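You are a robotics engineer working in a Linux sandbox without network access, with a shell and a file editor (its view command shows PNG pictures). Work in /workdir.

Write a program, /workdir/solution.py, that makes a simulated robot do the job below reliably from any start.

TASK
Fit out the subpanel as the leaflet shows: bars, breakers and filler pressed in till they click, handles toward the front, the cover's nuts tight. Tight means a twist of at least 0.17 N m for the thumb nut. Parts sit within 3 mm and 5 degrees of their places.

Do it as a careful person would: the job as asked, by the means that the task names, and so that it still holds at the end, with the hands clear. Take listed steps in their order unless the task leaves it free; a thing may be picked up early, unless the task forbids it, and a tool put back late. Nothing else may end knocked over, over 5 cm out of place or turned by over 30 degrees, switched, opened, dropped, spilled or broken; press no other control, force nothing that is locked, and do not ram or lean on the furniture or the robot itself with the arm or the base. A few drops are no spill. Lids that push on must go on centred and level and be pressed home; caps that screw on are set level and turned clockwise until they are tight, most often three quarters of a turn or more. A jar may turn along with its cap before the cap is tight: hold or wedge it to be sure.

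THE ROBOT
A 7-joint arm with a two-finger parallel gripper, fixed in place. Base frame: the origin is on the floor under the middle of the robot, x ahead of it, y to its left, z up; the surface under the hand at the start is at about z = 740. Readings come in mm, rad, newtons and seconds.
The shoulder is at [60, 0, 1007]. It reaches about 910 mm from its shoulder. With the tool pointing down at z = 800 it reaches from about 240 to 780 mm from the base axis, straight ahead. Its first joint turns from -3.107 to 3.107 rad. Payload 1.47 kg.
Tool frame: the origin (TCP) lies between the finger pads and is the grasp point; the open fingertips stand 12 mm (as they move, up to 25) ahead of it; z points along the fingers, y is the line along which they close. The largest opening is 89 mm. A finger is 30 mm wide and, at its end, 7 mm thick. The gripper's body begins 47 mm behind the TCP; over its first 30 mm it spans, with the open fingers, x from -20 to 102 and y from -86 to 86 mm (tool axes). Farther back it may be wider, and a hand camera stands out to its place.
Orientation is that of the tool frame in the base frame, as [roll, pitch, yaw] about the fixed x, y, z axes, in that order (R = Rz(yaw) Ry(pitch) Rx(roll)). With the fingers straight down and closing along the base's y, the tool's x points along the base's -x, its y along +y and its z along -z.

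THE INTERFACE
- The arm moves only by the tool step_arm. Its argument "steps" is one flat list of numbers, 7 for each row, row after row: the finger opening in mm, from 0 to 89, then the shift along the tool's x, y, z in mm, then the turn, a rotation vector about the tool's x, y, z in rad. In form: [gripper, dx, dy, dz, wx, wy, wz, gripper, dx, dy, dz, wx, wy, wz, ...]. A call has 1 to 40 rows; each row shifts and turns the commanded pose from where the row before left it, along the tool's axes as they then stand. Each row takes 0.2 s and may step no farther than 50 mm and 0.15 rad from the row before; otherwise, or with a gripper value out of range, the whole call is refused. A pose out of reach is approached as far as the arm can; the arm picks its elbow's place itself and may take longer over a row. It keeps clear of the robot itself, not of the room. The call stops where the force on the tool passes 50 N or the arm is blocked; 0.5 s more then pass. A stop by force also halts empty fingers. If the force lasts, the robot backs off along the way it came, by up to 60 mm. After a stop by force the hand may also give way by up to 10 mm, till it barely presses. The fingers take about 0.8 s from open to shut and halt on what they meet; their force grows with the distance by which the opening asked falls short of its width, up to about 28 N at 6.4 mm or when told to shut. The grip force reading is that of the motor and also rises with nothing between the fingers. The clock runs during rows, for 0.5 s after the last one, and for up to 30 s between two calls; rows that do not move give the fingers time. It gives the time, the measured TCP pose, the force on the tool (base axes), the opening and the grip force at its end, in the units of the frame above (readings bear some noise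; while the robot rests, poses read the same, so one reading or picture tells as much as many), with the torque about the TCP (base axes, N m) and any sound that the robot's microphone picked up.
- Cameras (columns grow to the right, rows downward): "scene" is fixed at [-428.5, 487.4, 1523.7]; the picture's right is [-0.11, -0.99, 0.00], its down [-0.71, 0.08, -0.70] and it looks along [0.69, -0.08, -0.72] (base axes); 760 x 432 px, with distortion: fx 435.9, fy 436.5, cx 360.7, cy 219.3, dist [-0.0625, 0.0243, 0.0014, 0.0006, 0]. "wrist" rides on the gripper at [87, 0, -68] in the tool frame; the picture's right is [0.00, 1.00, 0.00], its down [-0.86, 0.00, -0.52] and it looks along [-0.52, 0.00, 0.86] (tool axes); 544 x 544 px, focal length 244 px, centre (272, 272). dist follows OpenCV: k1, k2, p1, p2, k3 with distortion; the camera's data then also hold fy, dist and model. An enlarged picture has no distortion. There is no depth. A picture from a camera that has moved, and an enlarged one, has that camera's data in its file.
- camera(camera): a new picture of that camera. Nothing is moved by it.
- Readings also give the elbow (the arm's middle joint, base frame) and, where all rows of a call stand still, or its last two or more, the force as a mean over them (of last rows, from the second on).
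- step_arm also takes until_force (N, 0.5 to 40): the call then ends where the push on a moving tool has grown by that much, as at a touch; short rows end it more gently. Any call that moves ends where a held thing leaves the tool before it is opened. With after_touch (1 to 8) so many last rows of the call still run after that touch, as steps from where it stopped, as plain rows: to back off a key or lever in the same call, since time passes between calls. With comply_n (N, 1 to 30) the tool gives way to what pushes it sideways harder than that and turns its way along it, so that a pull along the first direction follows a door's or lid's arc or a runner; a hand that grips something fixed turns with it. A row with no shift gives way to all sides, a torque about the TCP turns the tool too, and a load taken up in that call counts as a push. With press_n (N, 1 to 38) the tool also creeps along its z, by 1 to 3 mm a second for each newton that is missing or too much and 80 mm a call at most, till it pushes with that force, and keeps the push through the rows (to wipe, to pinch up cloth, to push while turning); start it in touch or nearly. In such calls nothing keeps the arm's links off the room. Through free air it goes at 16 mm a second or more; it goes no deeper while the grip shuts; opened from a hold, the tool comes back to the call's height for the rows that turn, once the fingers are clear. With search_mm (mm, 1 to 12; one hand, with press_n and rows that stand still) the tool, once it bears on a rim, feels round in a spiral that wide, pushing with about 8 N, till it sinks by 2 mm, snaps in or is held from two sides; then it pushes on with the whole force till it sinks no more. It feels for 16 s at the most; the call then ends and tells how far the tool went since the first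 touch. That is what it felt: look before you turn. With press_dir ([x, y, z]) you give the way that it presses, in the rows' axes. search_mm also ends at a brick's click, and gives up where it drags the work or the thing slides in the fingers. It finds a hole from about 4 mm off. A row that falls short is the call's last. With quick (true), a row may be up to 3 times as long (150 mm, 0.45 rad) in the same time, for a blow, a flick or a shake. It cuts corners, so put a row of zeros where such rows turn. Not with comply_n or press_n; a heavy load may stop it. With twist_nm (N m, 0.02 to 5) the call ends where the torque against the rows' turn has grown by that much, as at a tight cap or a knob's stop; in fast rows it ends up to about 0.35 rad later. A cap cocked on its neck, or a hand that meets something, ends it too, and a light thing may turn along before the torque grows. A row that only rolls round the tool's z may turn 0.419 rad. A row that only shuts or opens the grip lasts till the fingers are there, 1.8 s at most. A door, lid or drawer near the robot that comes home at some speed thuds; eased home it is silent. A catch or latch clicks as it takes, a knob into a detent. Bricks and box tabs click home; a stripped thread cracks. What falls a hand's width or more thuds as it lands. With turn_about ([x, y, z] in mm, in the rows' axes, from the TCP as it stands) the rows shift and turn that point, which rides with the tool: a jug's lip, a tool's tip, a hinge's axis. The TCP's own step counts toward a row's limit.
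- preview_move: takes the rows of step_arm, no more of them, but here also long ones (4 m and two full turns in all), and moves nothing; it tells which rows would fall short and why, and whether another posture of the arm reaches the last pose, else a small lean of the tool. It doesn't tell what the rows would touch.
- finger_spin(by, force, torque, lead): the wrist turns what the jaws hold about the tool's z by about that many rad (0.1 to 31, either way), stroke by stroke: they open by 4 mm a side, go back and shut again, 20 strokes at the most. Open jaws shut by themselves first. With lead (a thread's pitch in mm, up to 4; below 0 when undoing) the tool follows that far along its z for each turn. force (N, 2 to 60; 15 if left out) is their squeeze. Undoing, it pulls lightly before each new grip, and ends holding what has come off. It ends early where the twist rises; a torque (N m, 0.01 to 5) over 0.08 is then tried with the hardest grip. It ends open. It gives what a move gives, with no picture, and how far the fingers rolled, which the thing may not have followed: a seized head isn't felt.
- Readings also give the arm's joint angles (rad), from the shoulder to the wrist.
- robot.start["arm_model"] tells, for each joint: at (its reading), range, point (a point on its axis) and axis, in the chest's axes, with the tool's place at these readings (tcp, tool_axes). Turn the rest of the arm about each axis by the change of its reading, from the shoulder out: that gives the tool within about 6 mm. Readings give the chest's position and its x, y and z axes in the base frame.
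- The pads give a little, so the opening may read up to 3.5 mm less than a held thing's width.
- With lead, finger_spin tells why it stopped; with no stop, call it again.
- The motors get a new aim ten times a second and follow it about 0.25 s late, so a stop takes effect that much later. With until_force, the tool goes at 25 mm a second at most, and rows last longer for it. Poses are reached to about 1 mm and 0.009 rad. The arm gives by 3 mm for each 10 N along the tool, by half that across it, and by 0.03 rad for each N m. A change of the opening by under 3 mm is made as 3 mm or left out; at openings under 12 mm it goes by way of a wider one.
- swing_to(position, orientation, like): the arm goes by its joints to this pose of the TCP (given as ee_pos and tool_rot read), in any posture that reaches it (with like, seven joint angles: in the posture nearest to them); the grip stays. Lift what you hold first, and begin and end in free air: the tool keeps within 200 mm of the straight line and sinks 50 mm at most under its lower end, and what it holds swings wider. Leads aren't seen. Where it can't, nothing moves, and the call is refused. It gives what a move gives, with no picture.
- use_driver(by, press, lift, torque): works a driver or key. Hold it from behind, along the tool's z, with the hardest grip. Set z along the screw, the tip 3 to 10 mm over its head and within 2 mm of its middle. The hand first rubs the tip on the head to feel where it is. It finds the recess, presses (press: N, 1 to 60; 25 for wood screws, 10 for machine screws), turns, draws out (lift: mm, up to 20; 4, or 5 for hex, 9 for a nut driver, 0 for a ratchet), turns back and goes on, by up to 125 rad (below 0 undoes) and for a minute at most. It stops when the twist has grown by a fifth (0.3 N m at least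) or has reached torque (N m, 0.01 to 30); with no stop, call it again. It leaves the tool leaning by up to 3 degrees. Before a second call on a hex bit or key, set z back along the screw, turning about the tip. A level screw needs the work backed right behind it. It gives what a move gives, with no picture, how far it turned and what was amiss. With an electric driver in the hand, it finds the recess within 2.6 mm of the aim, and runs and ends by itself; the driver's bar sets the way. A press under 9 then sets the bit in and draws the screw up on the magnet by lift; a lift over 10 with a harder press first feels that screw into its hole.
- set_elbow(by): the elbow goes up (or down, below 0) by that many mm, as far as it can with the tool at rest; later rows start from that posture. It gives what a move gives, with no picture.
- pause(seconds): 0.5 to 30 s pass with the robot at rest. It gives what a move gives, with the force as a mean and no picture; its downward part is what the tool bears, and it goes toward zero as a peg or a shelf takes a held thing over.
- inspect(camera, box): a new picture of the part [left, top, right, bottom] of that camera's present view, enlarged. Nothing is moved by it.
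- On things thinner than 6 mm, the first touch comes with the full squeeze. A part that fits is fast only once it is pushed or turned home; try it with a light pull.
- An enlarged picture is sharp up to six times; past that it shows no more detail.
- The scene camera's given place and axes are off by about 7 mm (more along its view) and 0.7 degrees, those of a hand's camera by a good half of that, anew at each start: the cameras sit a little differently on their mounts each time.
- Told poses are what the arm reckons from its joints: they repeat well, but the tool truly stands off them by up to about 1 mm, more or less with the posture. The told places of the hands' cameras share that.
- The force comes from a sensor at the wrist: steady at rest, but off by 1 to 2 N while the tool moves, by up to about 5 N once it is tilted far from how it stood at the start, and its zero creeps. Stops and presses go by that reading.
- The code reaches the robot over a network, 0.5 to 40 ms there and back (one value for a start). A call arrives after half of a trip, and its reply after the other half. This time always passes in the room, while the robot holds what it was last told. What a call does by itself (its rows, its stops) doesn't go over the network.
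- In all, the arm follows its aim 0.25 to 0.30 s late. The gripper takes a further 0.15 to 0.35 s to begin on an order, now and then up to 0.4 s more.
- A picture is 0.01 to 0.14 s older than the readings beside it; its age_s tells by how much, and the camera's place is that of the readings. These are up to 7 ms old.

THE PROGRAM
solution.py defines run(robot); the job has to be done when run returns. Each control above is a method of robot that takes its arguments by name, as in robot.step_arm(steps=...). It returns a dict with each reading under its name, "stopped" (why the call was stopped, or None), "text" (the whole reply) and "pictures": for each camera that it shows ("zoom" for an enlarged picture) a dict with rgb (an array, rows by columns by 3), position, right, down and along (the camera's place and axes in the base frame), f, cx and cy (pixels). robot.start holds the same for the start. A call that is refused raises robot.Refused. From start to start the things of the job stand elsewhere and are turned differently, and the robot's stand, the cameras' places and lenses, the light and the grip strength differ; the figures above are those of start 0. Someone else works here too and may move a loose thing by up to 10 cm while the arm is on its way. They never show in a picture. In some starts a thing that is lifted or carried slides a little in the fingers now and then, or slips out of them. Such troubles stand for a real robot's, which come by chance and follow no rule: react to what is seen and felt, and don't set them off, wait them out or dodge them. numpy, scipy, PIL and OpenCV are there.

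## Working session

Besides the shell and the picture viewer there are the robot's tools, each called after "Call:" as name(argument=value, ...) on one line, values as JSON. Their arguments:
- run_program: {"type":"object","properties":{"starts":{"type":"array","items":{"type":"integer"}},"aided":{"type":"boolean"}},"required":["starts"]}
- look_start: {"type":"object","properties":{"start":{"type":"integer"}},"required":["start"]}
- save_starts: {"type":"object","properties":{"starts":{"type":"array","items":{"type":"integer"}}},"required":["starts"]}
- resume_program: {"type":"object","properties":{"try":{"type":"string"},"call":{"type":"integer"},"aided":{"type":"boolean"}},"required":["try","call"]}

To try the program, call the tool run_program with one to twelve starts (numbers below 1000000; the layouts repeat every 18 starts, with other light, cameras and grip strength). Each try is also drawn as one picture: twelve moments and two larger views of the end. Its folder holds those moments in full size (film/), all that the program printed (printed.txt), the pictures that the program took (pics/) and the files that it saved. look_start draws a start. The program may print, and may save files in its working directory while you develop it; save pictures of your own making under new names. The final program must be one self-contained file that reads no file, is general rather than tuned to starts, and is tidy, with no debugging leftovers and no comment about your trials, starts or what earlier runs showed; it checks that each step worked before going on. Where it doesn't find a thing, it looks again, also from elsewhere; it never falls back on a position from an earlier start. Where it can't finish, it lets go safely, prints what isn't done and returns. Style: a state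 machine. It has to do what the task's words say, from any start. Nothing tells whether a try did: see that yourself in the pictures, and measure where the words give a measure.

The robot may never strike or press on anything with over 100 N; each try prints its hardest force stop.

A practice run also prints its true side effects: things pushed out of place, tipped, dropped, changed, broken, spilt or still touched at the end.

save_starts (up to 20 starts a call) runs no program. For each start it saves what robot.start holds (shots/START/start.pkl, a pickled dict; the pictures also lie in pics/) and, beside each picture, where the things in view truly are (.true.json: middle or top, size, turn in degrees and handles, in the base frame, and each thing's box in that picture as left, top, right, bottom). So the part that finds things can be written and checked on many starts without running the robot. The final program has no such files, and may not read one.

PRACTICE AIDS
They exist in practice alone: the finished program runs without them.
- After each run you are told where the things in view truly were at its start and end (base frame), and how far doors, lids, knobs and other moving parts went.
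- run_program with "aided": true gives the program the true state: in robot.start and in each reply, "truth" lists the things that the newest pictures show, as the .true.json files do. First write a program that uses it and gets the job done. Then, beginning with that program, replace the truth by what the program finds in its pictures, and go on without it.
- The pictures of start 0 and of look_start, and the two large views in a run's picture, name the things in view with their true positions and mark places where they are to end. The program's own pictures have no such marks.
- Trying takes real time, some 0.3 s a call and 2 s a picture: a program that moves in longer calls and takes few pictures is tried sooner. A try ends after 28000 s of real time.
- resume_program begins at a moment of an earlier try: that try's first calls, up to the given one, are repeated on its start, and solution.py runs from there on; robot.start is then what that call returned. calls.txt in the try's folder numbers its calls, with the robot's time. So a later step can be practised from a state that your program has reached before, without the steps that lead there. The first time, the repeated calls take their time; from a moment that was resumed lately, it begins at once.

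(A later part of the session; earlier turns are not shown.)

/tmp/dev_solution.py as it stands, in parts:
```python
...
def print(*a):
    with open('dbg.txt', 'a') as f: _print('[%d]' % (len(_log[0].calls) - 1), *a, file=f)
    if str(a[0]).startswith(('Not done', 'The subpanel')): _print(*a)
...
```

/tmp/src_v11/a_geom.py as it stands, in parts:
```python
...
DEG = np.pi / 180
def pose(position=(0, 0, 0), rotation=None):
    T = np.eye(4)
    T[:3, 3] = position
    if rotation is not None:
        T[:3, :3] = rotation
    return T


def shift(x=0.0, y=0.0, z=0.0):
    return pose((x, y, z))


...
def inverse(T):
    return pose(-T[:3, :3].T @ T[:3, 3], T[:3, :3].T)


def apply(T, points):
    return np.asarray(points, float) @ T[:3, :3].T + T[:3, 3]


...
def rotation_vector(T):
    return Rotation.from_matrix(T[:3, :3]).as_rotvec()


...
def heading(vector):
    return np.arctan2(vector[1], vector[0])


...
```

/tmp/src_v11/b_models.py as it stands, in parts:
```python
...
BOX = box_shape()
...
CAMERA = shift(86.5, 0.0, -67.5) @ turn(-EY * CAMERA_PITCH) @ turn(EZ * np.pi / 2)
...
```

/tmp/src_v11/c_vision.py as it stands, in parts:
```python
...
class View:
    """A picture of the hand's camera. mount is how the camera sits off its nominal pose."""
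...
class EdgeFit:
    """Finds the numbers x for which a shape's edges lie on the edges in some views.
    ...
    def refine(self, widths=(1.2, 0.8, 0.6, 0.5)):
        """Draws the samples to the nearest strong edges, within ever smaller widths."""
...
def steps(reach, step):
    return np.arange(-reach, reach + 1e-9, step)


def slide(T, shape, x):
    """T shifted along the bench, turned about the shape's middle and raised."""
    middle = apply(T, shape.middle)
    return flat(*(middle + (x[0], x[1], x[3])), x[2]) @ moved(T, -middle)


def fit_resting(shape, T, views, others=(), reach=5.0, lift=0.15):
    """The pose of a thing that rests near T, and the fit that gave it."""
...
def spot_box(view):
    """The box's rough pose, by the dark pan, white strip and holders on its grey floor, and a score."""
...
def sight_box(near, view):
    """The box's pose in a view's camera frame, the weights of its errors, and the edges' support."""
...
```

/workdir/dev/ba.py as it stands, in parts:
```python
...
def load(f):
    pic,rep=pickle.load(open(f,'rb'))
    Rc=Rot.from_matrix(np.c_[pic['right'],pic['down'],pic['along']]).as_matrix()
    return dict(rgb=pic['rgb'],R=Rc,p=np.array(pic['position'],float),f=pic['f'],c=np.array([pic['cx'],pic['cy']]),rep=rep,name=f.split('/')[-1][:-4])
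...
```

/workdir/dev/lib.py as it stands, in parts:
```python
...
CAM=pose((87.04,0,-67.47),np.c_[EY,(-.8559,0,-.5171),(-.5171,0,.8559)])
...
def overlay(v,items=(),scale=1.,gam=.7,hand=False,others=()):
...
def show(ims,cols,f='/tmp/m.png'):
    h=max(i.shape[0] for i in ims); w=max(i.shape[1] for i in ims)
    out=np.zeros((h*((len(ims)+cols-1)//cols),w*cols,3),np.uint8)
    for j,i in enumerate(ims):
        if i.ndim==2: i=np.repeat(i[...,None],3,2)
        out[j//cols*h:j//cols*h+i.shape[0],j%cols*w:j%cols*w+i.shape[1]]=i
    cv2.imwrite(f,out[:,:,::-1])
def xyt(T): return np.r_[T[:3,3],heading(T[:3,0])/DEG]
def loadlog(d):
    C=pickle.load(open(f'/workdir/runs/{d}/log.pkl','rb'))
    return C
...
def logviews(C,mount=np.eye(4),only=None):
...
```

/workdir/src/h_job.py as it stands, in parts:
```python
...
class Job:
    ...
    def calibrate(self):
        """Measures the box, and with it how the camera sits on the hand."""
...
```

```bash
cd /workdir; sed -n 1,40p runs/050_start84/dbg.txt | cut -c1-200; diff <(sed -n 1,200p runs/049_start84/calls.txt) <(sed -n 1,200p runs/050_start84/calls.txt) | head -40; sed -n 130,215p runs/049_start84/calls.txt | tr '\n' ';'
```

```text
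[34] calibrated [479.25  30.81 738.59 -91.16] [-2.19 -4.83 -0.77] 3.682168916038886 9
[34] Setback in calibrate: the views of the box do not agree
[66] calibrated [480.03   0.16 740.51 -90.03] [-3.11 -0.4  -0.78] 0.5838792178580053 9
[107] survey 9 2 12 of 12 []
[115] study terminal bar [0. 1. 0.] [ 0.06 -0.3  -0.84] 0.73 [0.97, 0.03]
[115] plan terminal bar (array([524., -97.,   5.]), array([-0.,  1.,  0.])) from [  15.23 -187.54    4.32] lean [-10, -10] 18 32 False
[118]   hover [-0.59  0.04 -0.01] 0.82 156 [-0.11 -0.58 -0.03  2.84  0.07  1.04 -2.68]
[125]   take [ 0.21 -0.02  0.42] [-1.39 -1.47 -1.16] 18.0 [-0.1  0.3  0.8] [-0.06 -0.23 -0.07  2.94  0.13  0.59 -2.73]
[126]   inland [38.13  5.18 -0.  ]
[127]   carry 84 2 [-1.   1.   0.  -1.3  0.   0.2  0.5]
[131]   set down -0.18920259738513323 [0.1 0.3 0.8] [-1.09  0.78  0.02  1.49  0.16  0.98 -2.22]
[142] study terminal bar [-0.  1.  0.] [-0.72 -0.68  0.06] 0.68 [0.97, 0.03]
[142] plan terminal bar (array([ 520., -105.,    0.]), array([-0.,  0.,  1.])) from [ 520.68 -105.72    5.06] lean [-55, 26] 80 89 False
[145]   hover [ 0.51 -0.16 -0.06] 0.8 185 [-1.13  0.34  0.01  2.11  1.9   0.51 -2.32]
[152]   take [-0.35  0.28  0.23] [3.11 6.93 0.35] 79.9 [ 0.1 -0.2  0. ] [-1.13  0.59 -0.01  2.04  2.15  0.59 -2.62]
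[153]   carry 55 6 [ 0.3  0.5 -0.  -1.  -2.4  0.9  1.7]
[161]   set down 0.02258760054553477 [-0.2 -0.5  0.9] [-0.84  1.02 -0.05  1.08 -0.32  1.36 -0.76]
[172] study terminal bar [-0.  0.  1.] [ 1.06 -0.38 -0.52] 0.67 [0.99, 0.5]
[172] plan terminal bar final from [ 520.38 -103.94    8.38] lean [0, 0] 10 28 False
[175]   hover [-0.13 -0.39  0.02] 0.91 129 [-1.01  0.56 -0.02  1.55  0.01  1.04  0.55]
[180]   take [-0.65  0.08  0.13] [ 3.59  2.   -0.33] 10.1 [0.  0.  0.1] [-1.    0.71 -0.03  1.61  0.02  0.83  0.53]
[181]   carry 84 2 [ 1.2 -0.8  0.   1.   0.  -0.3 -2. ]
[185]   slide 0.4
[187]   line [ 0.1   0.06 18.11] [0.2 0.  0.2] [0.1 0.1 0.2]
[188]   bears [ 0.3  -0.24  0.61] [-0.1  0.   0.7] 0
[189]   press 22 0 0 [-55.91 -59.35  55.19] [-8.3  0.1 22.1] 10.1
[190]   press 29 1 0 [-55.81 -59.65  54.29] [-12.2  -1.9  28.1] 10.1
[207]   check [ 0.02 -0.05  0.1 ] 0.81 599
[207] Done: left terminal bar
[214] study terminal bar [0. 1. 0.] [-0.13  0.38 -1.28] 0.75 [0.97, 0.5]
[214] plan terminal bar (array([ 528., -101.,    5.]), array([0., 1., 0.])) from [ -96.02 -137.75    4.18] lean [-10, -10] 80 89 False
[217]   hover [ 0.71 -0.32 -0.01] 0.84 172 [ 0.34 -0.56  0.01  2.93 -0.07  0.61  0.32]
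[227]   take [-0.57  0.89  0.21] [ 3.08 -5.47  2.83] 79.9 [0.2 0.7 2.9] [ 0.13 -0.1   0.15  2.99 -0.3   0.08  0.51]
[228]   carry 84 2 [-1.4  1.  -0.  -1.1  0.1  0.1 -0.3]
[232]   set down -0.5369913775047053 [ 0.4 -0.5  0.5] [-0.99  0.64 -0.03  1.84  0.02  0.48  0.01]
[243] study terminal bar [0. 1. 0.] [ 0.28  0.05 -0.14] 0.68 [0.96, 0.03]
[243] plan terminal bar (array([ 520., -105.,    0.]), array([0., 0., 1.])) from [ 519.95 -104.72    4.86] lean [15, -59] 80 89 False
[246]   hover [-0.75  0.41 -0.16] 0.78 222 [-1.42  0.43  0.43  1.92 -0.32  0.58 -2.9 ]
[256]   take [-0.07  0.86  0.4 ] [ 1.23  2.2  -1.34] 79.9 [-0.1  0.1  0.2] [-1.33  0.62  0.3   1.94 -0.45  0.37 -2.79]
[257]   carry 40 4 [-0.1  0.4 -0.3 -0.6  1.3  1.   0.6]
7c7
< 7 8.9 s camera
---
> 7 8.8 s camera
12,16c12,16
< 12 16.1 s pause
< 13 16.1 s inspect
< 14 17.8 s swing_to
< 15 18.8 s pause
< 16 18.8 s inspect
---
> 12 16.2 s pause
> 13 16.2 s inspect
> 14 17.9 s swing_to
> 15 18.9 s pause
> 16 18.9 s inspect
19,21c19,21
< 19 21.4 s inspect
< 20 25.5 s swing_to
< 21 26.5 s pause
---
> 19 21.5 s inspect
> 20 25.6 s swing_to
> 21 26.6 s pause
23,24c23,24
< 23 29.2 s swing_to
< 24 30.2 s pause
---
> 23 29.3 s swing_to
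> 24 30.3 s pause
26,200c26,200
< 26 35.3 s swing_to
< 27 36.3 s pause
< 28 36.4 s inspect
< 29 38.1 s swing_to
< 30 39.1 s pause
< 31 39.1 s inspect
< 32 40.7 s swing_to
< 33 41.8 s pause
< 34 41.8 s inspect
130 177.2 s step_arm;131 178.4 s step_arm;132 179.7 s step_arm;133 180.4 s step_arm;134 181.5 s swing_to;135 182.5 s pause;136 182.5 s camera;137 186.7 s swing_to;138 187.7 s pause;139 187.7 s camera;140 190.3 s swing_to;141 191.3 s pause;142 191.3 s inspect;143 192.9 s step_arm;144 193.7 s step_arm;145 197.8 s step_arm;146 198.5 s step_arm;147 199.3 s step_arm;148 200.0 s step_arm;149 200.7 s step_arm;150 201.5 s step_arm;151 203.0 s step_arm;152 204.2 s step_arm;153 205.7 s step_arm;154 206.9 s step_arm;155 210.0 s swing_to;156 211.1 s pause;157 211.1 s inspect;158 213.4 s step_arm;159 214.1 s step_arm;160 214.8 s step_arm;161 217.1 s step_arm;162 218.4 s step_arm;163 235.5 s step_arm;164 236.5 s step_arm;165 237.8 s step_arm;166 238.7 s step_arm;167 241.8 s swing_to;168 245.2 s step_arm;169 247.9 s step_arm;170 249.1 s step_arm;171 250.2 s step_arm;172 251.3 s step_arm;173 252.5 s step_arm;174 254.0 s step_arm;175 256.5 s swing_to;176 257.5 s pause;177 257.5 s camera;178 261.7 s swing_to;179 262.7 s pause;180 262.7 s camera;181 265.3 s swing_to;182 266.3 s pause;183 266.3 s inspect;184 267.9 s step_arm;185 268.6 s step_arm;186 272.7 s step_arm;187 274.0 s step_arm;188 275.4 s step_arm;189 276.8 s step_arm;190 278.0 s step_arm;191 280.9 s swing_to;192 281.9 s pause;193 281.9 s inspect;194 284.2 s step_arm;195 285.0 s step_arm;196 285.7 s step_arm;197 286.4 s step_arm;198 287.2 s step_arm;199 289.5 s step_arm;200 290.7 s step_arm;201 307.9 s step_arm;202 308.8 s step_arm;203 310.2 s step_arm;204 311.1 s step_arm;205 314.1 s swing_to;206 317.5 s step_arm;207 320.2 s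 step_arm;208 321.6 s step_arm;209 322.7 s step_arm;210 323.8 s step_arm;211 325.1 s step_arm;212 326.7 s step_arm;213 329.1 s swing_to;214 330.1 s pause;215 330.1 s camera;
```

```bash
cd /workdir; cat dev/lib.py; cat runs/049_start84/pics/008_wrist.json; ls runs/049_start84/pics | head -30 | tr '\n' ' '; ls runs/050_start84/pics | head -50 | tr '\n' ' '
```

```text
import glob,pickle,sys,os,json,time
for _f in sorted(glob.glob('/workdir/src/[a-y]_*.py')): exec(compile(open(_f).read(),_f,'exec'))
np.set_printoptions(suppress=True,precision=3,linewidth=170)
CAM=pose((87.04,0,-67.47),np.c_[EY,(-.8559,0,-.5171),(-.5171,0,.8559)])
def loadv(f,mount=np.eye(4),gap=None):
    pic,rep=pickle.load(open(f,'rb'))[:2]
    told=pose(pic['position'],Rotation.from_matrix(np.c_[pic['right'],pic['down'],pic['along']]).as_matrix())
    v=View(pic,told@inverse(CAM),gap or rep.get('finger_gap',88),mount); v.name=os.path.basename(f)[:-4]; v.rep=rep
    return v
def overlay(v,items=(),scale=1.,gam=.7,hand=False,others=()):
    im=(255*(v.rgb/255.)**gam).astype(np.uint8)
    if hand:
        m=v.hand_mask(0.01).astype(np.uint8); im[cv2.morphologyEx(m,cv2.MORPH_GRADIENT,np.ones((2,2)))>0]=(0,255,255)
    im=cv2.resize(im,None,fx=scale,fy=scale,interpolation=cv2.INTER_CUBIC)
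    for shape,T in items:
        f=EdgeFit(shape,[v],None,[1],others,margin=1); w=f.visible(v,inverse(v.camera)@T)[0]
        for u in (v.project(apply(T,shape.points[w>0]))+.5)*scale-.5: cv2.circle(im,(int(u[0]*8),int(u[1]*8)),5,(255,0,255),-1,cv2.LINE_AA,3)
    return im
def show(ims,cols,f='/tmp/m.png'):
    h=max(i.shape[0] for i in ims); w=max(i.shape[1] for i in ims)
    out=np.zeros((h*((len(ims)+cols-1)//cols),w*cols,3),np.uint8)
    for j,i in enumerate(ims):
        if i.ndim==2: i=np.repeat(i[...,None],3,2)
        out[j//cols*h:j//cols*h+i.shape[0],j%cols*w:j%cols*w+i.shape[1]]=i
    cv2.imwrite(f,out[:,:,::-1])
def xyt(T): return np.r_[T[:3,3],heading(T[:3,0])/DEG]
def loadlog(d):
    C=pickle.load(open(f'/workdir/runs/{d}/log.pkl','rb'))
    return C
def unpack(rep):
    if isinstance(rep,str): return rep
    rep=dict(rep); rep['pictures']={k:dict(p,rgb=cv2.imdecode(p['rgb'],cv2.IMREAD_COLOR)) for k,p in rep['pictures'].items()}
    return rep
def logviews(C,mount=np.eye(4),only=None):
    out=[]
    for i,(n,kw,rep) in enumerate(C):
        if isinstance(rep,str): continue
        if 'ee_pos' in rep: last=rep
        if n in('camera','inspect') and (only is None or i in only):
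            r=unpack(rep); tool=pose(last['ee_pos'],Rotation.from_euler('xyz',last['tool_rot']).as_matrix())
            v=View(list(r['pictures'].values())[0],tool,last['finger_gap'],mount); v.n=i; v.kind=n; v.truth=r.get('truth'); out.append(v)
    return out
def survey(d):
    """panel, mount, survey views, truth"""
    f=f'/workdir/runs/{d}/cal.pkl'; C=loadlog(d); V=logviews(C); B=[v for v in V if v.kind=='inspect']
    if not os.path.exists(f):
        T=spot_box([v for v in V if v.n<B[0].n][-1])[0]; T=fit_resting(BOX,T,B[:1],reach=14,lift=10)[0]
        pickle.dump(calibrate(T,B)[:2],open(f,'wb'))
    P,M=pickle.load(open(f,'rb'))
    for v in V: v.camera=v.tool@CAMERA@M
    s=int(d.split('start')[1])%18
    truth=json.load(open(f'/workdir/shots/{s}/pics/000_scene.true.json'))['things']
    return P,M,[v for v in V if v.n>B[-1].n],truth
def loadplan(d,n):
    s=pickle.load(open(f'/workdir/runs/{d}/plan{n}.pkl','rb')); room=Room(Kinematics(loadlog(d)[0][2]))
    room.floor=s['floor']; room.fixed=[(BOX,s['panel'])]+[(SHAPES[k],T) for k,T in s['fixed']]; room.boards=[(board_shape(w),T) for w,T in s['boards']]
    room.stand=[(STAND,T) for T in s['stand']]; room.loose=[Thing(*x) for x in s['loose']]
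    pl=Planner(room,s["panel"],np.random.default_rng(0)); pl.clearings=s['clearings']
    return pl,room.loose[s['thing']],TASKS[s['task']]
def lean_of(T): return round(np.degrees(np.arcsin(-T[2,0])))
{"position": [527.2, 119.5, 1249.6], "right": [0.2436, -0.9699, -0.0021], "down": [-0.9699, -0.2436, 0.0006], "along": [-0.0011, 0.0019, -1.0], "f": 244.4, "cx": 272.0, "cy": 272.0, "age_s": 0.119}000_scene.json 000_scene.png 000_wrist.json 000_wrist.png 005_wrist.json 005_wrist.png 008_wrist.json 008_wrist.png 012_zoom.json 012_zoom.png 015_zoom.json 015_zoom.png 019_zoom.json 019_zoom.png 022_zoom.json 022_zoom.png 026_zoom.json 026_zoom.png 029_zoom.json 029_zoom.png 033_zoom.json 033_zoom.png 036_zoom.json 036_zoom.png 040_zoom.json 040_zoom.png 045_zoom.json 045_zoom.png 048_zoom.json 048_zoom.png 000_scene.json 000_scene.png 000_wrist.json 000_wrist.png 005_wrist.json 005_wrist.png 008_wrist.json 008_wrist.png 012_zoom.json 012_zoom.png 015_zoom.json 015_zoom.png 019_zoom.json 019_zoom.png 022_zoom.json 022_zoom.png 026_zoom.json 026_zoom.png 029_zoom.json 029_zoom.png 033_zoom.json 033_zoom.png 036_zoom.json 036_zoom.png 040_zoom.json 040_zoom.png 046_wrist.json 046_wrist.png 049_zoom.json 049_zoom.png 053_zoom.json 053_zoom.png 056_zoom.json 056_zoom.png 060_zoom.json 060_zoom.png 064_zoom.json 064_zoom.png 067_zoom.json 067_zoom.png 071_zoom.json 071_zoom.png 074_zoom.json 074_zoom.png 078_zoom.json 078_zoom.png 083_zoom.json 083_zoom.png 086_zoom.json 086_zoom.png 
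```

```bash
cd /workdir; cat > /tmp/c84.py <<'EOF'
exec(open('/workdir/dev/lib.py').read())
def fromdir(d,lo,hi):
    out=[]
    for f in sorted(glob.glob(f'/workdir/runs/{d}/pics/*.json')):
        n=int(os.path.basename(f)[:3])
        if not lo<=n<=hi or 'scene' in f or 'true' in f: continue
        pic=json.load(open(f)); pic['rgb']=cv2.imread(f[:-5]+'.png')[...,::-1]
        told=pose(pic['position'],Rotation.from_matrix(np.c_[pic['right'],pic['down'],pic['along']]).as_matrix())
        v=View(pic,told@inverse(CAM),88.8,np.eye(4)); v.n=n; out.append(v)
    return out
if __name__=='__main__':
  for d in ('049_start84','050_start84'):
    V=fromdir(d,5,40)
    T,s=spot_box(V[0]); print(d,'spot',xyt(T),s, 'second view', xyt(spot_box(V[1])[0]), spot_box(V[1])[1])
    R,fit=fit_resting(BOX,T,V[1:2],reach=14,lift=10); print('rough',xyt(R),fit.support)
    for v in V[1:]:
        S,w,sup=sight_box(R,v); print(v.n,xyt(v.camera@S),round(sup,2))
    P,M,m=calibrate(R,V[1:]); print(xyt(P),M[:3,3],rotation_vector(M),m)
    if d[:3]=='049': show([overlay(V[0],[(BOX,T)]),overlay(V[1],[(BOX,R)]),overlay(V[2],[(BOX,P)]),overlay(V[5],[(BOX,P)])],2)
EOF
python /tmp/c84.py
```

```text
049_start84 spot [ 478.469 -105.992  740.     -88.   ] 0.3060556948184967 second view [481.736  26.384 740.    -92.   ] 0.6366850137710571
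rough [481.879 -97.904 736.891 -89.324] 0.29133744295681724
8 [481.63  -88.964 737.658 -89.763] 0.3
12 [ 481.186 -100.073  741.012  -89.768] 0.5
15 [477.679 -88.889 741.006 -89.677] 0.56
19 [ 479.448 -112.224  739.749  -89.898] 0.39
22 [477.591 -91.734 740.544 -89.761] 0.48
26 [480.074 -94.394 739.493 -89.819] 0.47
29 [480.542 -97.851 741.106 -89.863] 0.43
33 [485.973 -93.7   741.316 -89.599] 0.46
36 [486.547 -96.723 741.292 -89.573] 0.41
40 [486.086 -83.441 739.515 -89.544] 0.43
[481.127 -92.669 743.714 -89.868] [-4.857 -1.35  -3.804] [-0.001  0.002  0.004] 1.0892212627354785
050_start84 spot [ 478.37 -106.39  740.    -88.  ] 0.3056691884994507 second view [481.237  26.682 740.    -92.   ] 0.6400867700576782
rough [481.956 -94.015 737.524 -89.125] 0.2961490327046753
8 [481.659 -93.656 738.433 -89.524] 0.29
12 [481.256 -97.217 741.1   -89.735] 0.47
15 [477.757 -89.228 740.877 -89.694] 0.57
19 [479.616 -86.256 738.963 -89.893] 0.42
22 [477.33  -92.096 740.464 -89.87 ] 0.49
26 [480.315 -94.971 740.018 -89.888] 0.5
29 [481.073 -94.796 740.604 -89.911] 0.45
33 [486.128 -93.856 742.066 -89.664] 0.47
36 [ 486.327 -100.782  740.856  -89.521] 0.39
40 [486.436 -88.221 738.536 -89.522] 0.43
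[481.176 -92.087 742.804 -89.861] [-4.657 -0.985 -2.715] [-0.     0.002  0.003] 0.9158576121840429
```

View /tmp/m.png

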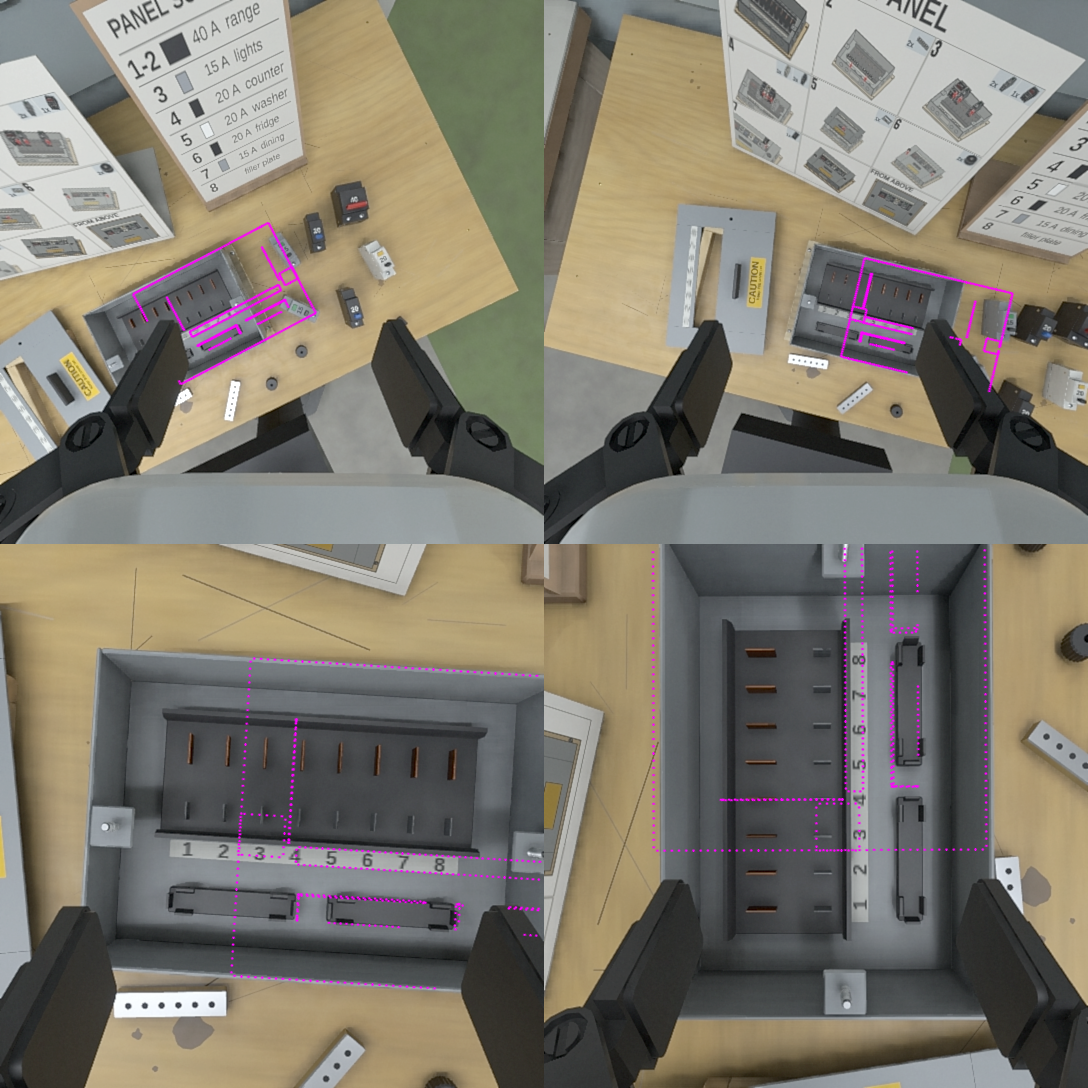

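```bash
cd /workdir; cat > /tmp/c85.py <<'EOF'
exec(open('/tmp/c84.py').read().split("if __name__")[0])
def fit_box(near, views):
    fits = [fit_resting(BOX, near @ shift(x), views, reach=14, lift=10) for x in steps(75, 25)]
    return max(fits, key=lambda f: f[1].support), [round(f.support,2) for _,f in fits]
def final_support(P,M,V):
    old=[v.camera for v in V]
    for v in V: v.camera=v.tool@CAMERA@M
    s=EdgeFit(BOX,V,lambda x,v: inverse(v.camera)@slide(P,BOX,x),(0.5,0.5,0.003,0.5),margin=6).refine((0.7,)).support
    for v,c in zip(V,old): v.camera=c
    return s
V=fromdir('049_start84',8,40)
T,s=spot_box(V[0]); R,fit=fit_resting(BOX,T,V[1:2],reach=14,lift=10); print('049: rough',xyt(R),fit.support)
P,M,m=calibrate(R,V[1:]); print(xyt(P),M[:3,3],m,[round(sight_box(R,v)[2],2) for v in V[1:]],final_support(P,M,V[1:]))
(R,fit),ss=fit_box(T,V[1:2]); print(xyt(R),ss); P,M,m=calibrate(R,V[1:]); print(xyt(P),M[:3,3],m,[round(sight_box(R,v)[2],2) for v in V[1:]],final_support(P,M,V[1:]))
for d in sorted(glob.glob('/workdir/runs/0[2-4]*_start*/log.pkl')):
    d=d.split('/')[-2]
    if int(d[:3])<28 or not glob.glob(f'/workdir/runs/{d}/ref*.pkl'): continue
    C=loadlog(d); n=int(sorted(glob.glob(f'/workdir/runs/{d}/ref*.pkl'))[0].split('ref')[-1][:-4])
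    if not any('calibrated' in l for l in open(f'/workdir/runs/{d}/dbg.txt')): continue
    n=int([l for l in open(f'/workdir/runs/{d}/dbg.txt') if 'calibrated' in l][0][1:].split(']')[0])
    V=logviews(C[:n+1]); B=[v for v in V if v.kind=='inspect']; O=[v for v in V if v.kind=='camera']
    T,s=spot_box(O[-1]); (R,fit),ss=fit_box(T,B[:1]); P,M,m=calibrate(R,B)
    W=P@shift(26); Pw,Mw,mw=calibrate(W,B)
    print(d,len(O),'spot %.2f off'%s,apply(inverse(P),T[:3,3])[:2].round(),ss,'rough off',apply(inverse(P),R[:3,3]).round(),'misfit %.2f support %.2f | wrong: off %.0f misfit %.2f support %.2f'%(m,final_support(P,M,B),np.linalg.norm((Pw-P)[:3,3]),mw,final_support(Pw,Mw,B)),flush=True)
EOF
timeout 560 python /tmp/c85.py
```

```text
049: rough [480.509  22.464 739.925 -89.828] 0.4892554292283004
[480.539  27.069 747.773 -89.968] [-3.787 -0.714 -8.035] 2.170557860680129 [0.52, 0.52, 0.5, 0.55, 0.47, 0.48, 0.52, 0.52, 0.53] 0.43010206040144777
[480.55   -3.709 739.902 -89.842] [0.34, 0.4, 0.4, 0.49, 0.75, 0.52, 0.51]
[481.016   1.051 739.96  -89.945] [-3.306 -1.019 -0.497] 0.584902420451021 [0.76, 0.8, 0.75, 0.79, 0.72, 0.75, 0.79, 0.75, 0.74] 0.8080926925181899
028_start21 2 spot 0.81 off [-4.  2.] [0.44, 0.44, 0.53, 0.72, 0.72, 0.48, 0.46] rough off [-0.  2. -4.] misfit 0.58 support 0.78 | wrong: off 23 misfit 5.76 support 0.37
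028_start22 2 spot 0.71 off [-1.  2.] [0.42, 0.46, 0.49, 0.7, 0.54, 0.48, 0.48] rough off [ 1.  0. -1.] misfit 0.53 support 0.80 | wrong: off 26 misfit 3.07 support 0.51
028_start24 1 spot 0.75 off [6. 1.] [0.41, 0.49, 0.49, 0.71, 0.47, 0.43, 0.43] rough off [ 4.  3. -3.] misfit 0.63 support 0.79 | wrong: off 27 misfit 6.78 support 0.40
028_start26 1 spot 0.83 off [-2. -3.] [0.39, 0.46, 0.48, 0.71, 0.46, 0.46, 0.45] rough off [-1. -4. -4.] misfit 0.71 support 0.77 | wrong: off 23 misfit 4.93 support 0.44
028_start30 2 spot 0.75 off [ 2. -2.] [0.43, 0.49, 0.58, 0.73, 0.58, 0.48, 0.44] rough off [ 2. -1.  1.] misfit 0.54 support 0.81 | wrong: off 26 misfit 2.48 support 0.53
028_start31 2 spot 0.72 off [-8.  7.] [0.48, 0.54, 0.58, 0.77, 0.54, 0.54, 0.49] rough off [-6.  0. 12.] misfit 0.65 support 0.80 | wrong: off 25 misfit 6.42 support 0.55
028_start32 1 spot 0.69 off [-1. -0.] [0.4, 0.46, 0.5, 0.73, 0.73, 0.48, 0.48] rough off [-1.  1.  3.] misfit 0.61 support 0.80 | wrong: off 26 misfit 4.53 support 0.53
028_start33 2 spot 0.81 off [-3.  1.] [0.39, 0.46, 0.5, 0.71, 0.54, 0.49, 0.47] rough off [-3. -2.  4.] misfit 0.62 support 0.77 | wrong: off 27 misfit 2.19 support 0.45
029_start24 1 spot 0.75 off [5. 1.] [0.4, 0.48, 0.48, 0.72, 0.48, 0.43, 0.41] rough off [ 4.  3. -3.] misfit 0.56 support 0.80 | wrong: off 24 misfit 7.03 support 0.33
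029_start31 2 spot 0.72 off [-8.  7.] [0.48, 0.53, 0.58, 0.77, 0.53, 0.53, 0.49] rough off [-6.  0. 12.] misfit 0.66 support 0.81 | wrong: off 26 misfit 6.31 support 0.44
029_start34 2 spot 0.81 off [-0. -3.] [0.45, 0.52, 0.59, 0.75, 0.51, 0.51, 0.46] rough off [-0. -3.  3.] misfit 0.57 support 0.81 | wrong: off 24 misfit 4.94 support 0.53
029_start35 1 spot 0.68 off [-2.  3.] [0.43, 0.46, 0.56, 0.76, 0.76, 0.54, 0.54] rough off [3. 1. 4.] misfit 0.59 support 0.81 | wrong: off 25 misfit 5.62 support 0.48
029_start36 2 spot 0.72 off [-3.  4.] [0.4, 0.45, 0.5, 0.71, 0.54, 0.49, 0.46] rough off [-5.  1.  6.] misfit 0.55 support 0.77 | wrong: off 26 misfit 4.42 support 0.53
029_start37 1 spot 0.73 off [ 2. -0.] [0.43, 0.48, 0.57, 0.74, 0.53, 0.48, 0.44] rough off [1. 3. 1.] misfit 0.70 support 0.78 | wrong: off 27 misfit 1.88 support 0.53
029_start38 9 spot 0.61 off [ 6. -0.] [0.39, 0.46, 0.5, 0.7, 0.47, 0.47, 0.46] rough off [ 4. -0.  2.] misfit 0.62 support 0.79 | wrong: off 26 misfit 8.07 support 0.33
029_start39 2 spot 0.75 off [6. 1.] [0.45, 0.53, 0.61, 0.75, 0.58, 0.51, 0.51] rough off [ 8.  2. 13.] misfit 0.72 support 0.81 | wrong: off 27 misfit 7.29 support 0.37
030_start40 1 spot 0.72 off [ 3. -6.] [0.39, 0.45, 0.5, 0.72, 0.54, 0.45, 0.42] rough off [ 1. -1. -5.] misfit 0.55 support 0.78 | wrong: off 21 misfit 6.35 support 0.36
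030_start41 1 spot 0.76 off [ 1. -6.] [0.42, 0.49, 0.58, 0.74, 0.54, 0.44, 0.44] rough off [ 2. -4. -2.] misfit 0.64 support 0.77 | wrong: off 26 misfit 4.46 support 0.52
030_start42 1 spot 0.75 off [-6.  3.] [0.43, 0.48, 0.53, 0.71, 0.56, 0.47, 0.41] rough off [-4.  5. -3.] misfit 0.52 support 0.80 | wrong: off 30 misfit 4.92 support 0.35
030_start43 1 spot 0.82 off [-1. -2.] [0.43, 0.48, 0.57, 0.72, 0.49, 0.48, 0.44] rough off [ 1. -0. -1.] misfit 0.53 support 0.81 | wrong: off 27 misfit 2.57 support 0.50
030_start44 2 spot 0.80 off [0. 4.] [0.42, 0.45, 0.57, 0.73, 0.58, 0.53, 0.53] rough off [0. 2. 3.] misfit 0.84 support 0.77 | wrong: off 27 misfit 1.99 support 0.51
030_start45 1 spot 0.78 off [1. 3.] [0.41, 0.42, 0.54, 0.71, 0.54, 0.47, 0.45] rough off [ 1.  2. -1.] misfit 0.58 support 0.80 | wrong: off 28 misfit 3.02 support 0.52
030_start46 2 spot 0.84 off [-5.  1.] [0.41, 0.46, 0.53, 0.7, 0.54, 0.47, 0.44] rough off [-6.  1. -2.] misfit 0.62 support 0.80 | wrong: off 26 misfit 4.42 support 0.56
030_start47 1 spot 0.68 off [-1.  6.] [0.39, 0.44, 0.47, 0.7, 0.53, 0.47, 0.46] rough off [-0.  4.  3.] misfit 0.59 support 0.79 | wrong: off 23 misfit 5.58 support 0.43
031_start40 1 spot 0.72 off [ 3. -6.] [0.38, 0.45, 0.49, 0.72, 0.53, 0.46, 0.44] rough off [ 1. -1. -4.] misfit 0.53 support 0.77 | wrong: off 21 misfit 4.13 support 0.37
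031_start45 1 spot 0.78 off [1. 3.] [0.43, 0.46, 0.55, 0.71, 0.55, 0.48, 0.46] rough off [ 1.  2. -1.] misfit 0.49 support 0.81 | wrong: off 26 misfit 2.94 support 0.51
031_start48 2 spot 0.73 off [9. 2.] [0.43, 0.46, 0.52, 0.67, 0.47, 0.46, 0.44] rough off [9. 2. 3.] misfit 0.51 support 0.78 | wrong: off 25 misfit 4.81 support 0.43
031_start49 2 spot 0.79 off [-3. -0.] [0.43, 0.48, 0.57, 0.68, 0.5, 0.49, 0.48] rough off [-1. -1.  2.] misfit 0.62 support 0.75 | wrong: off 27 misfit 2.71 support 0.51
031_start50 1 spot 0.77 off [ 6. -1.] [0.36, 0.42, 0.46, 0.63, 0.47, 0.43, 0.42] rough off [3. 2. 2.] misfit 0.69 support 0.75 | wrong: off 23 misfit 7.18 support 0.34
031_start51 1 spot 0.81 off [1. 1.] [0.41, 0.48, 0.52, 0.73, 0.52, 0.49, 0.49] rough off [ 1. -0. -2.] misfit 0.69 support 0.80 | wrong: off 27 misfit 2.35 support 0.49
031_start52 2 spot 0.83 off [-3.  3.] [0.46, 0.46, 0.55, 0.71, 0.47, 0.46, 0.41] rough off [-3.  3. -1.] misfit 0.55 support 0.79 | wrong: off 24 misfit 5.57 support 0.43
031_start53 2 spot 0.76 off [-3.  1.] [0.46, 0.46, 0.54, 0.74, 0.56, 0.51, 0.51] rough off [-0. -1.  9.] misfit 0.57 support 0.80 | wrong: off 28 misfit 7.83 support 0.46
034_start58 2 spot 0.77 off [-5.  8.] [0.41, 0.48, 0.53, 0.74, 0.5, 0.51, 0.51] rough off [-3.  6.  3.] misfit 0.61 support 0.79 | wrong: off 22 misfit 5.68 support 0.37
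034_start61 2 spot 0.86 off [-6. -0.] [0.41, 0.48, 0.54, 0.72, 0.71, 0.51, 0.42] rough off [-3.  1. -8.] misfit 0.64 support 0.78 | wrong: off 23 misfit 6.14 support 0.47
041_start12 2 spot 0.70 off [-1. -1.] [0.45, 0.5, 0.54, 0.74, 0.57, 0.48, 0.44] rough off [-1.  0.  2.] misfit 0.38 support 0.84 | wrong: off 25 misfit 2.36 support 0.56
041_start3 2 spot 0.80 off [1. 4.] [0.45, 0.48, 0.5, 0.72, 0.57, 0.46, 0.43] rough off [1. 4. 2.] misfit 0.49 support 0.81 | wrong: off 31 misfit 5.38 support 0.53
041_start58 2 spot 0.78 off [-3.  9.] [0.41, 0.47, 0.53, 0.72, 0.5, 0.51, 0.47] rough off [-3.  6.  3.] misfit 0.63 support 0.79 | wrong: off 22 misfit 5.70 support 0.35
042_start62 2 spot 0.84 off [-5.  5.] [0.41, 0.45, 0.7, 0.7, 0.51, 0.48, 0.46] rough off [-5.  3. -9.] misfit 0.65 support 0.81 | wrong: off 25 misfit 4.42 support 0.55
042_start63 1 spot 0.77 off [2. 3.] [0.44, 0.48, 0.48, 0.74, 0.57, 0.51, 0.49] rough off [0. 2. 5.] misfit 1.03 support 0.72 | wrong: off 27 misfit 3.01 support 0.48
042_start64 2 spot 0.78 off [2. 1.] [0.47, 0.47, 0.55, 0.72, 0.54, 0.5, 0.47] rough off [1. 1. 0.] misfit 0.67 support 0.77 | wrong: off 28 misfit 2.96 support 0.52
042_start65 1 spot 0.72 off [-2.  2.] [0.37, 0.43, 0.44, 0.66, 0.5, 0.43, 0.43] rough off [-2.  2. -2.] misfit 0.60 support 0.76 | wrong: off 26 misfit 5.99 support 0.33
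042_start66 7 spot 0.72 off [-6. -6.] [0.43, 0.45, 0.56, 0.73, 0.47, 0.42, 0.42] rough off [-4. -0.  8.] misfit 0.68 support 0.80 | wrong: off 30 misfit 3.91 support 0.45
042_start67 2 spot 0.83 off [2. 0.] [0.44, 0.52, 0.6, 0.76, 0.55, 0.51, 0.42] rough off [-1.  2. -7.] misfit 0.62 support 0.77 | wrong: off 15 misfit 6.84 support 0.45
042_start68 1 spot 0.74 off [-4.  2.] [0.42, 0.5, 0.53, 0.78, 0.6, 0.52, 0.52] rough off [-2. -0.  2.] misfit 0.54 support 0.81 | wrong: off 28 misfit 2.61 support 0.55
042_start69 2 spot 0.82 off [-1. -2.] [0.4, 0.46, 0.51, 0.73, 0.48, 0.49, 0.49] rough off [ 0. -3.  2.] misfit 1.04 support 0.74 | wrong: off 24 misfit 4.34 support 0.44
043_start70 2 spot 0.72 off [4. 2.] [0.44, 0.51, 0.55, 0.74, 0.54, 0.44, 0.45] rough off [ 2.  1. -3.] misfit 0.46 support 0.82 | wrong: off 27 misfit 5.38 support 0.46
043_start71 2 spot 0.77 off [-7.  3.] [0.42, 0.46, 0.46, 0.74, 0.57, 0.51, 0.51] rough off [-4.  1.  2.] misfit 0.54 support 0.80 | wrong: off 26 misfit 3.74 support 0.56
043_start72 2 spot 0.84 off [ 1. -0.] [0.39, 0.45, 0.5, 0.71, 0.54, 0.47, 0.44] rough off [ 0. -1.  1.] misfit 0.56 support 0.78 | wrong: off 26 misfit 4.26 support 0.52
043_start73 1 spot 0.77 off [-6. -3.] [0.38, 0.46, 0.49, 0.68, 0.54, 0.44, 0.39] rough off [-2.  1.  6.] misfit 0.62 support 0.75 | wrong: off 26 misfit 3.68 support 0.43
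043_start74 1 spot 0.81 off [-2. -0.] [0.41, 0.47, 0.49, 0.71, 0.54, 0.48, 0.43] rough off [-4. -2. -4.] misfit 0.59 support 0.78 | wrong: off 26 misfit 3.55 support 0.54
043_start75 1 spot 0.62 off [ 4. -3.] [0.42, 0.46, 0.47, 0.68, 0.46, 0.44, 0.41] rough off [ 4. -1.  4.] misfit 0.63 support 0.71 | wrong: off 24 misfit 5.38 support 0.42
043_start76 1 spot 0.69 off [1. 3.] [0.42, 0.47, 0.51, 0.72, 0.55, 0.49, 0.48] rough off [1. 2. 4.] misfit 0.48 support 0.81 | wrong: off 25 misfit 3.26 support 0.44
043_start77 2 spot 0.83 off [-1.  7.] [0.43, 0.45, 0.58, 0.71, 0.5, 0.49, 0.49] rough off [-2.  5. -4.] misfit 0.63 support 0.80 | wrong: off 19 misfit 6.38 support 0.33
047_start78 1 spot 0.78 off [-2.  4.] [0.41, 0.47, 0.57, 0.71, 0.71, 0.47, 0.45] rough off [3. 4. 5.] misfit 0.55 support 0.79 | wrong: off 27 misfit 1.76 support 0.47
047_start79 2 spot 0.80 off [3. 5.] [0.44, 0.5, 0.5, 0.7, 0.49, 0.46, 0.43] rough off [2. 3. 3.] misfit 0.59 support 0.81 | wrong: off 27 misfit 2.74 support 0.53
047_start80 2 spot 0.75 off [6. 2.] [0.39, 0.44, 0.72, 0.72, 0.45, 0.44, 0.45] rough off [ 1.  3. -2.] misfit 0.60 support 0.79 | wrong: off 21 misfit 7.34 support 0.33
047_start81 1 spot 0.80 off [0. 3.] [0.43, 0.46, 0.56, 0.74, 0.56, 0.49, 0.46] rough off [ 1.  2. -1.] misfit 0.59 support 0.79 | wrong: off 26 misfit 2.90 support 0.49
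047_start82 2 spot 0.69 off [-5.  5.] [0.48, 0.48, 0.48, 0.74, 0.57, 0.51, 0.52] rough off [-3.  2.  7.] misfit 0.58 support 0.79 | wrong: off 27 misfit 6.92 support 0.47
047_start83 1 spot 0.75 off [ 1. -2.] [0.37, 0.41, 0.46, 0.66, 0.66, 0.44, 0.43] rough off [ 3. -1.  4.] misfit 0.64 support 0.75 | wrong: off 18 misfit 6.77 support 0.38
```

```bash
cd /workdir; cat > /tmp/c86.py <<'EOF'
exec(open('/tmp/c84.py').read().split("if __name__")[0])
V=fromdir('049_start84',157,157); print('tool over the seat, failed run', V[0].tool[:3,3], 'true seat ~ (420, 55)')
show([overlay(V[0])],1)
rows=[]
for d in sorted(glob.glob('/workdir/runs/0[2-5]*_start*/log.pkl')):
    d=d.split('/')[-2]
    if int(d[:3])<28 or not glob.glob(f'/workdir/runs/{d}/ref*.pkl'): continue
    L=[l for l in open(f'/workdir/runs/{d}/dbg.txt') if 'calibrated' in l]
    if not L: continue
    P=pickle.load(open(sorted(glob.glob(f'/workdir/runs/{d}/ref*.pkl'))[0],'rb'))[0]
    C=loadlog(d); n=int(L[0][1:].split(']')[0])
    for v in logviews(C[:n+1]):
        if v.kind=='camera':
            T,s=spot_box(v); o=inverse(P)@T
            rows.append((round(s,2),*o[:2,3].round(),round(heading(o[:3,0])/DEG),d))
for r in sorted(rows):
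    if r[0]<0.68: print(*r,end=' | ')
EOF
timeout 560 python /tmp/c86.py
```

```text
Traceback (most recent call last):
  File "/tmp/c86.py", line 2, in <module>
    V=fromdir('049_start84',157,157); print('tool over the seat, failed run', V[0].tool[:3,3], 'true seat ~ (420, 55)')
                                                                              ~^^^
IndexError: list index out of range
```

View /tmp/m.png

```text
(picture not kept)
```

```bash
cd /workdir; ls runs/049_start84/pics | grep -E "^(1[5-9][0-9]|2[0-3][0-9])_.*png" | tr '\n' ' '; python - <<'EOF'
s=open('/tmp/c86.py').read()
s=s.replace("V=fromdir('049_start84',157,157); print('tool over the seat, failed run', V[0].tool[:3,3], 'true seat ~ (420, 55)')\nshow([overlay(V[0])],1)",
"V=[v for v in fromdir('049_start84',150,300) if np.linalg.norm(v.tool[:2,3]-(420,55))<60]; print([(v.n,v.tool[:3,3]) for v in V], 'true seat ~ (420, 55)')\nshow([overlay(v) for v in V[:2]],2)")
open('/tmp/c86.py','w').write(s)
EOF
timeout 560 python /tmp/c86.py
```

```text
160_wrist.png 164_wrist.png 167_zoom.png 184_zoom.png 206_wrist.png 210_wrist.png 213_zoom.png 224_zoom.png [(184, array([420.343,  82.888, 859.401])), (224, array([420.037,  82.426, 859.449])), (272, array([420.878,  81.141, 859.53 ]))] true seat ~ (420, 55)
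0.24 -38.0 278.0 126 028_start30 | 0.24 615.0 -668.0 -91 029_start38 | 0.24 668.0 -187.0 -90 031_start48 | 0.25 629.0 -629.0 -91 029_start38 | 0.25 642.0 -267.0 -179 029_start39 | 0.25 658.0 66.0 -91 029_start36 | 0.26 596.0 -300.0 -126 042_start66 | 0.26 604.0 -494.0 -90 042_start66 | 0.27 264.0 -289.0 -151 042_start64 | 0.28 -329.0 -35.0 -90 042_start66 | 0.3 613.0 -286.0 -119 047_start82 | 0.3 613.0 -259.0 178 042_start66 | 0.31 -7.0 8.0 -7 030_start44 | 0.31 108.0 -2.0 2 050_start84 | 0.32 666.0 -244.0 -91 029_start38 | 0.32 666.0 -244.0 -91 029_start38 | 0.33 4.0 55.0 177 042_start69 | 0.33 240.0 -325.0 -159 042_start62 | 0.34 169.0 -339.0 -159 043_start70 | 0.35 279.0 -264.0 -179 029_start38 | 0.37 259.0 -261.0 -179 029_start38 | 0.37 380.0 -335.0 145 041_start58 | 0.38 4.0 7.0 1 030_start46 | 0.38 180.0 -349.0 -147 029_start34 | 0.38 315.0 -358.0 -159 031_start53 | 0.38 385.0 -336.0 145 034_start58 | 0.38 394.0 -346.0 153 043_start71 | 0.39 4.0 59.0 -179 043_start77 | 0.39 34.0 7.0 1 031_start52 | 0.39 407.0 -350.0 153 028_start22 | 0.4 -3.0 60.0 -179 041_start3 | 0.4 243.0 -348.0 153 028_start31 | 0.4 245.0 -349.0 153 029_start31 | 0.4 247.0 -358.0 153 042_start67 | 0.41 141.0 -95.0 2 041_start12 | 0.42 3.0 61.0 -179 047_start79 | 0.42 23.0 4.0 1 028_start21 | 0.42 37.0 1.0 1 043_start72 | 0.42 291.0 -351.0 -151 047_start80 | 0.44 29.0 -1.0 2 042_start66 | 0.49 -67.0 6.0 -3 028_start33 | 0.5 -0.0 3.0 1 034_start61 | 0.51 -31.0 -3.0 -2 042_start66 | 0.55 4.0 -0.0 1 029_start38 | 0.58 6.0 4.0 1 029_start38 | 0.58 8.0 7.0 1 031_start49 | 0.61 6.0 -0.0 1 029_start38 | 0.62 4.0 -3.0 1 043_start75 | 0.64 -25.0 1.0 -2 050_start84 | 
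```

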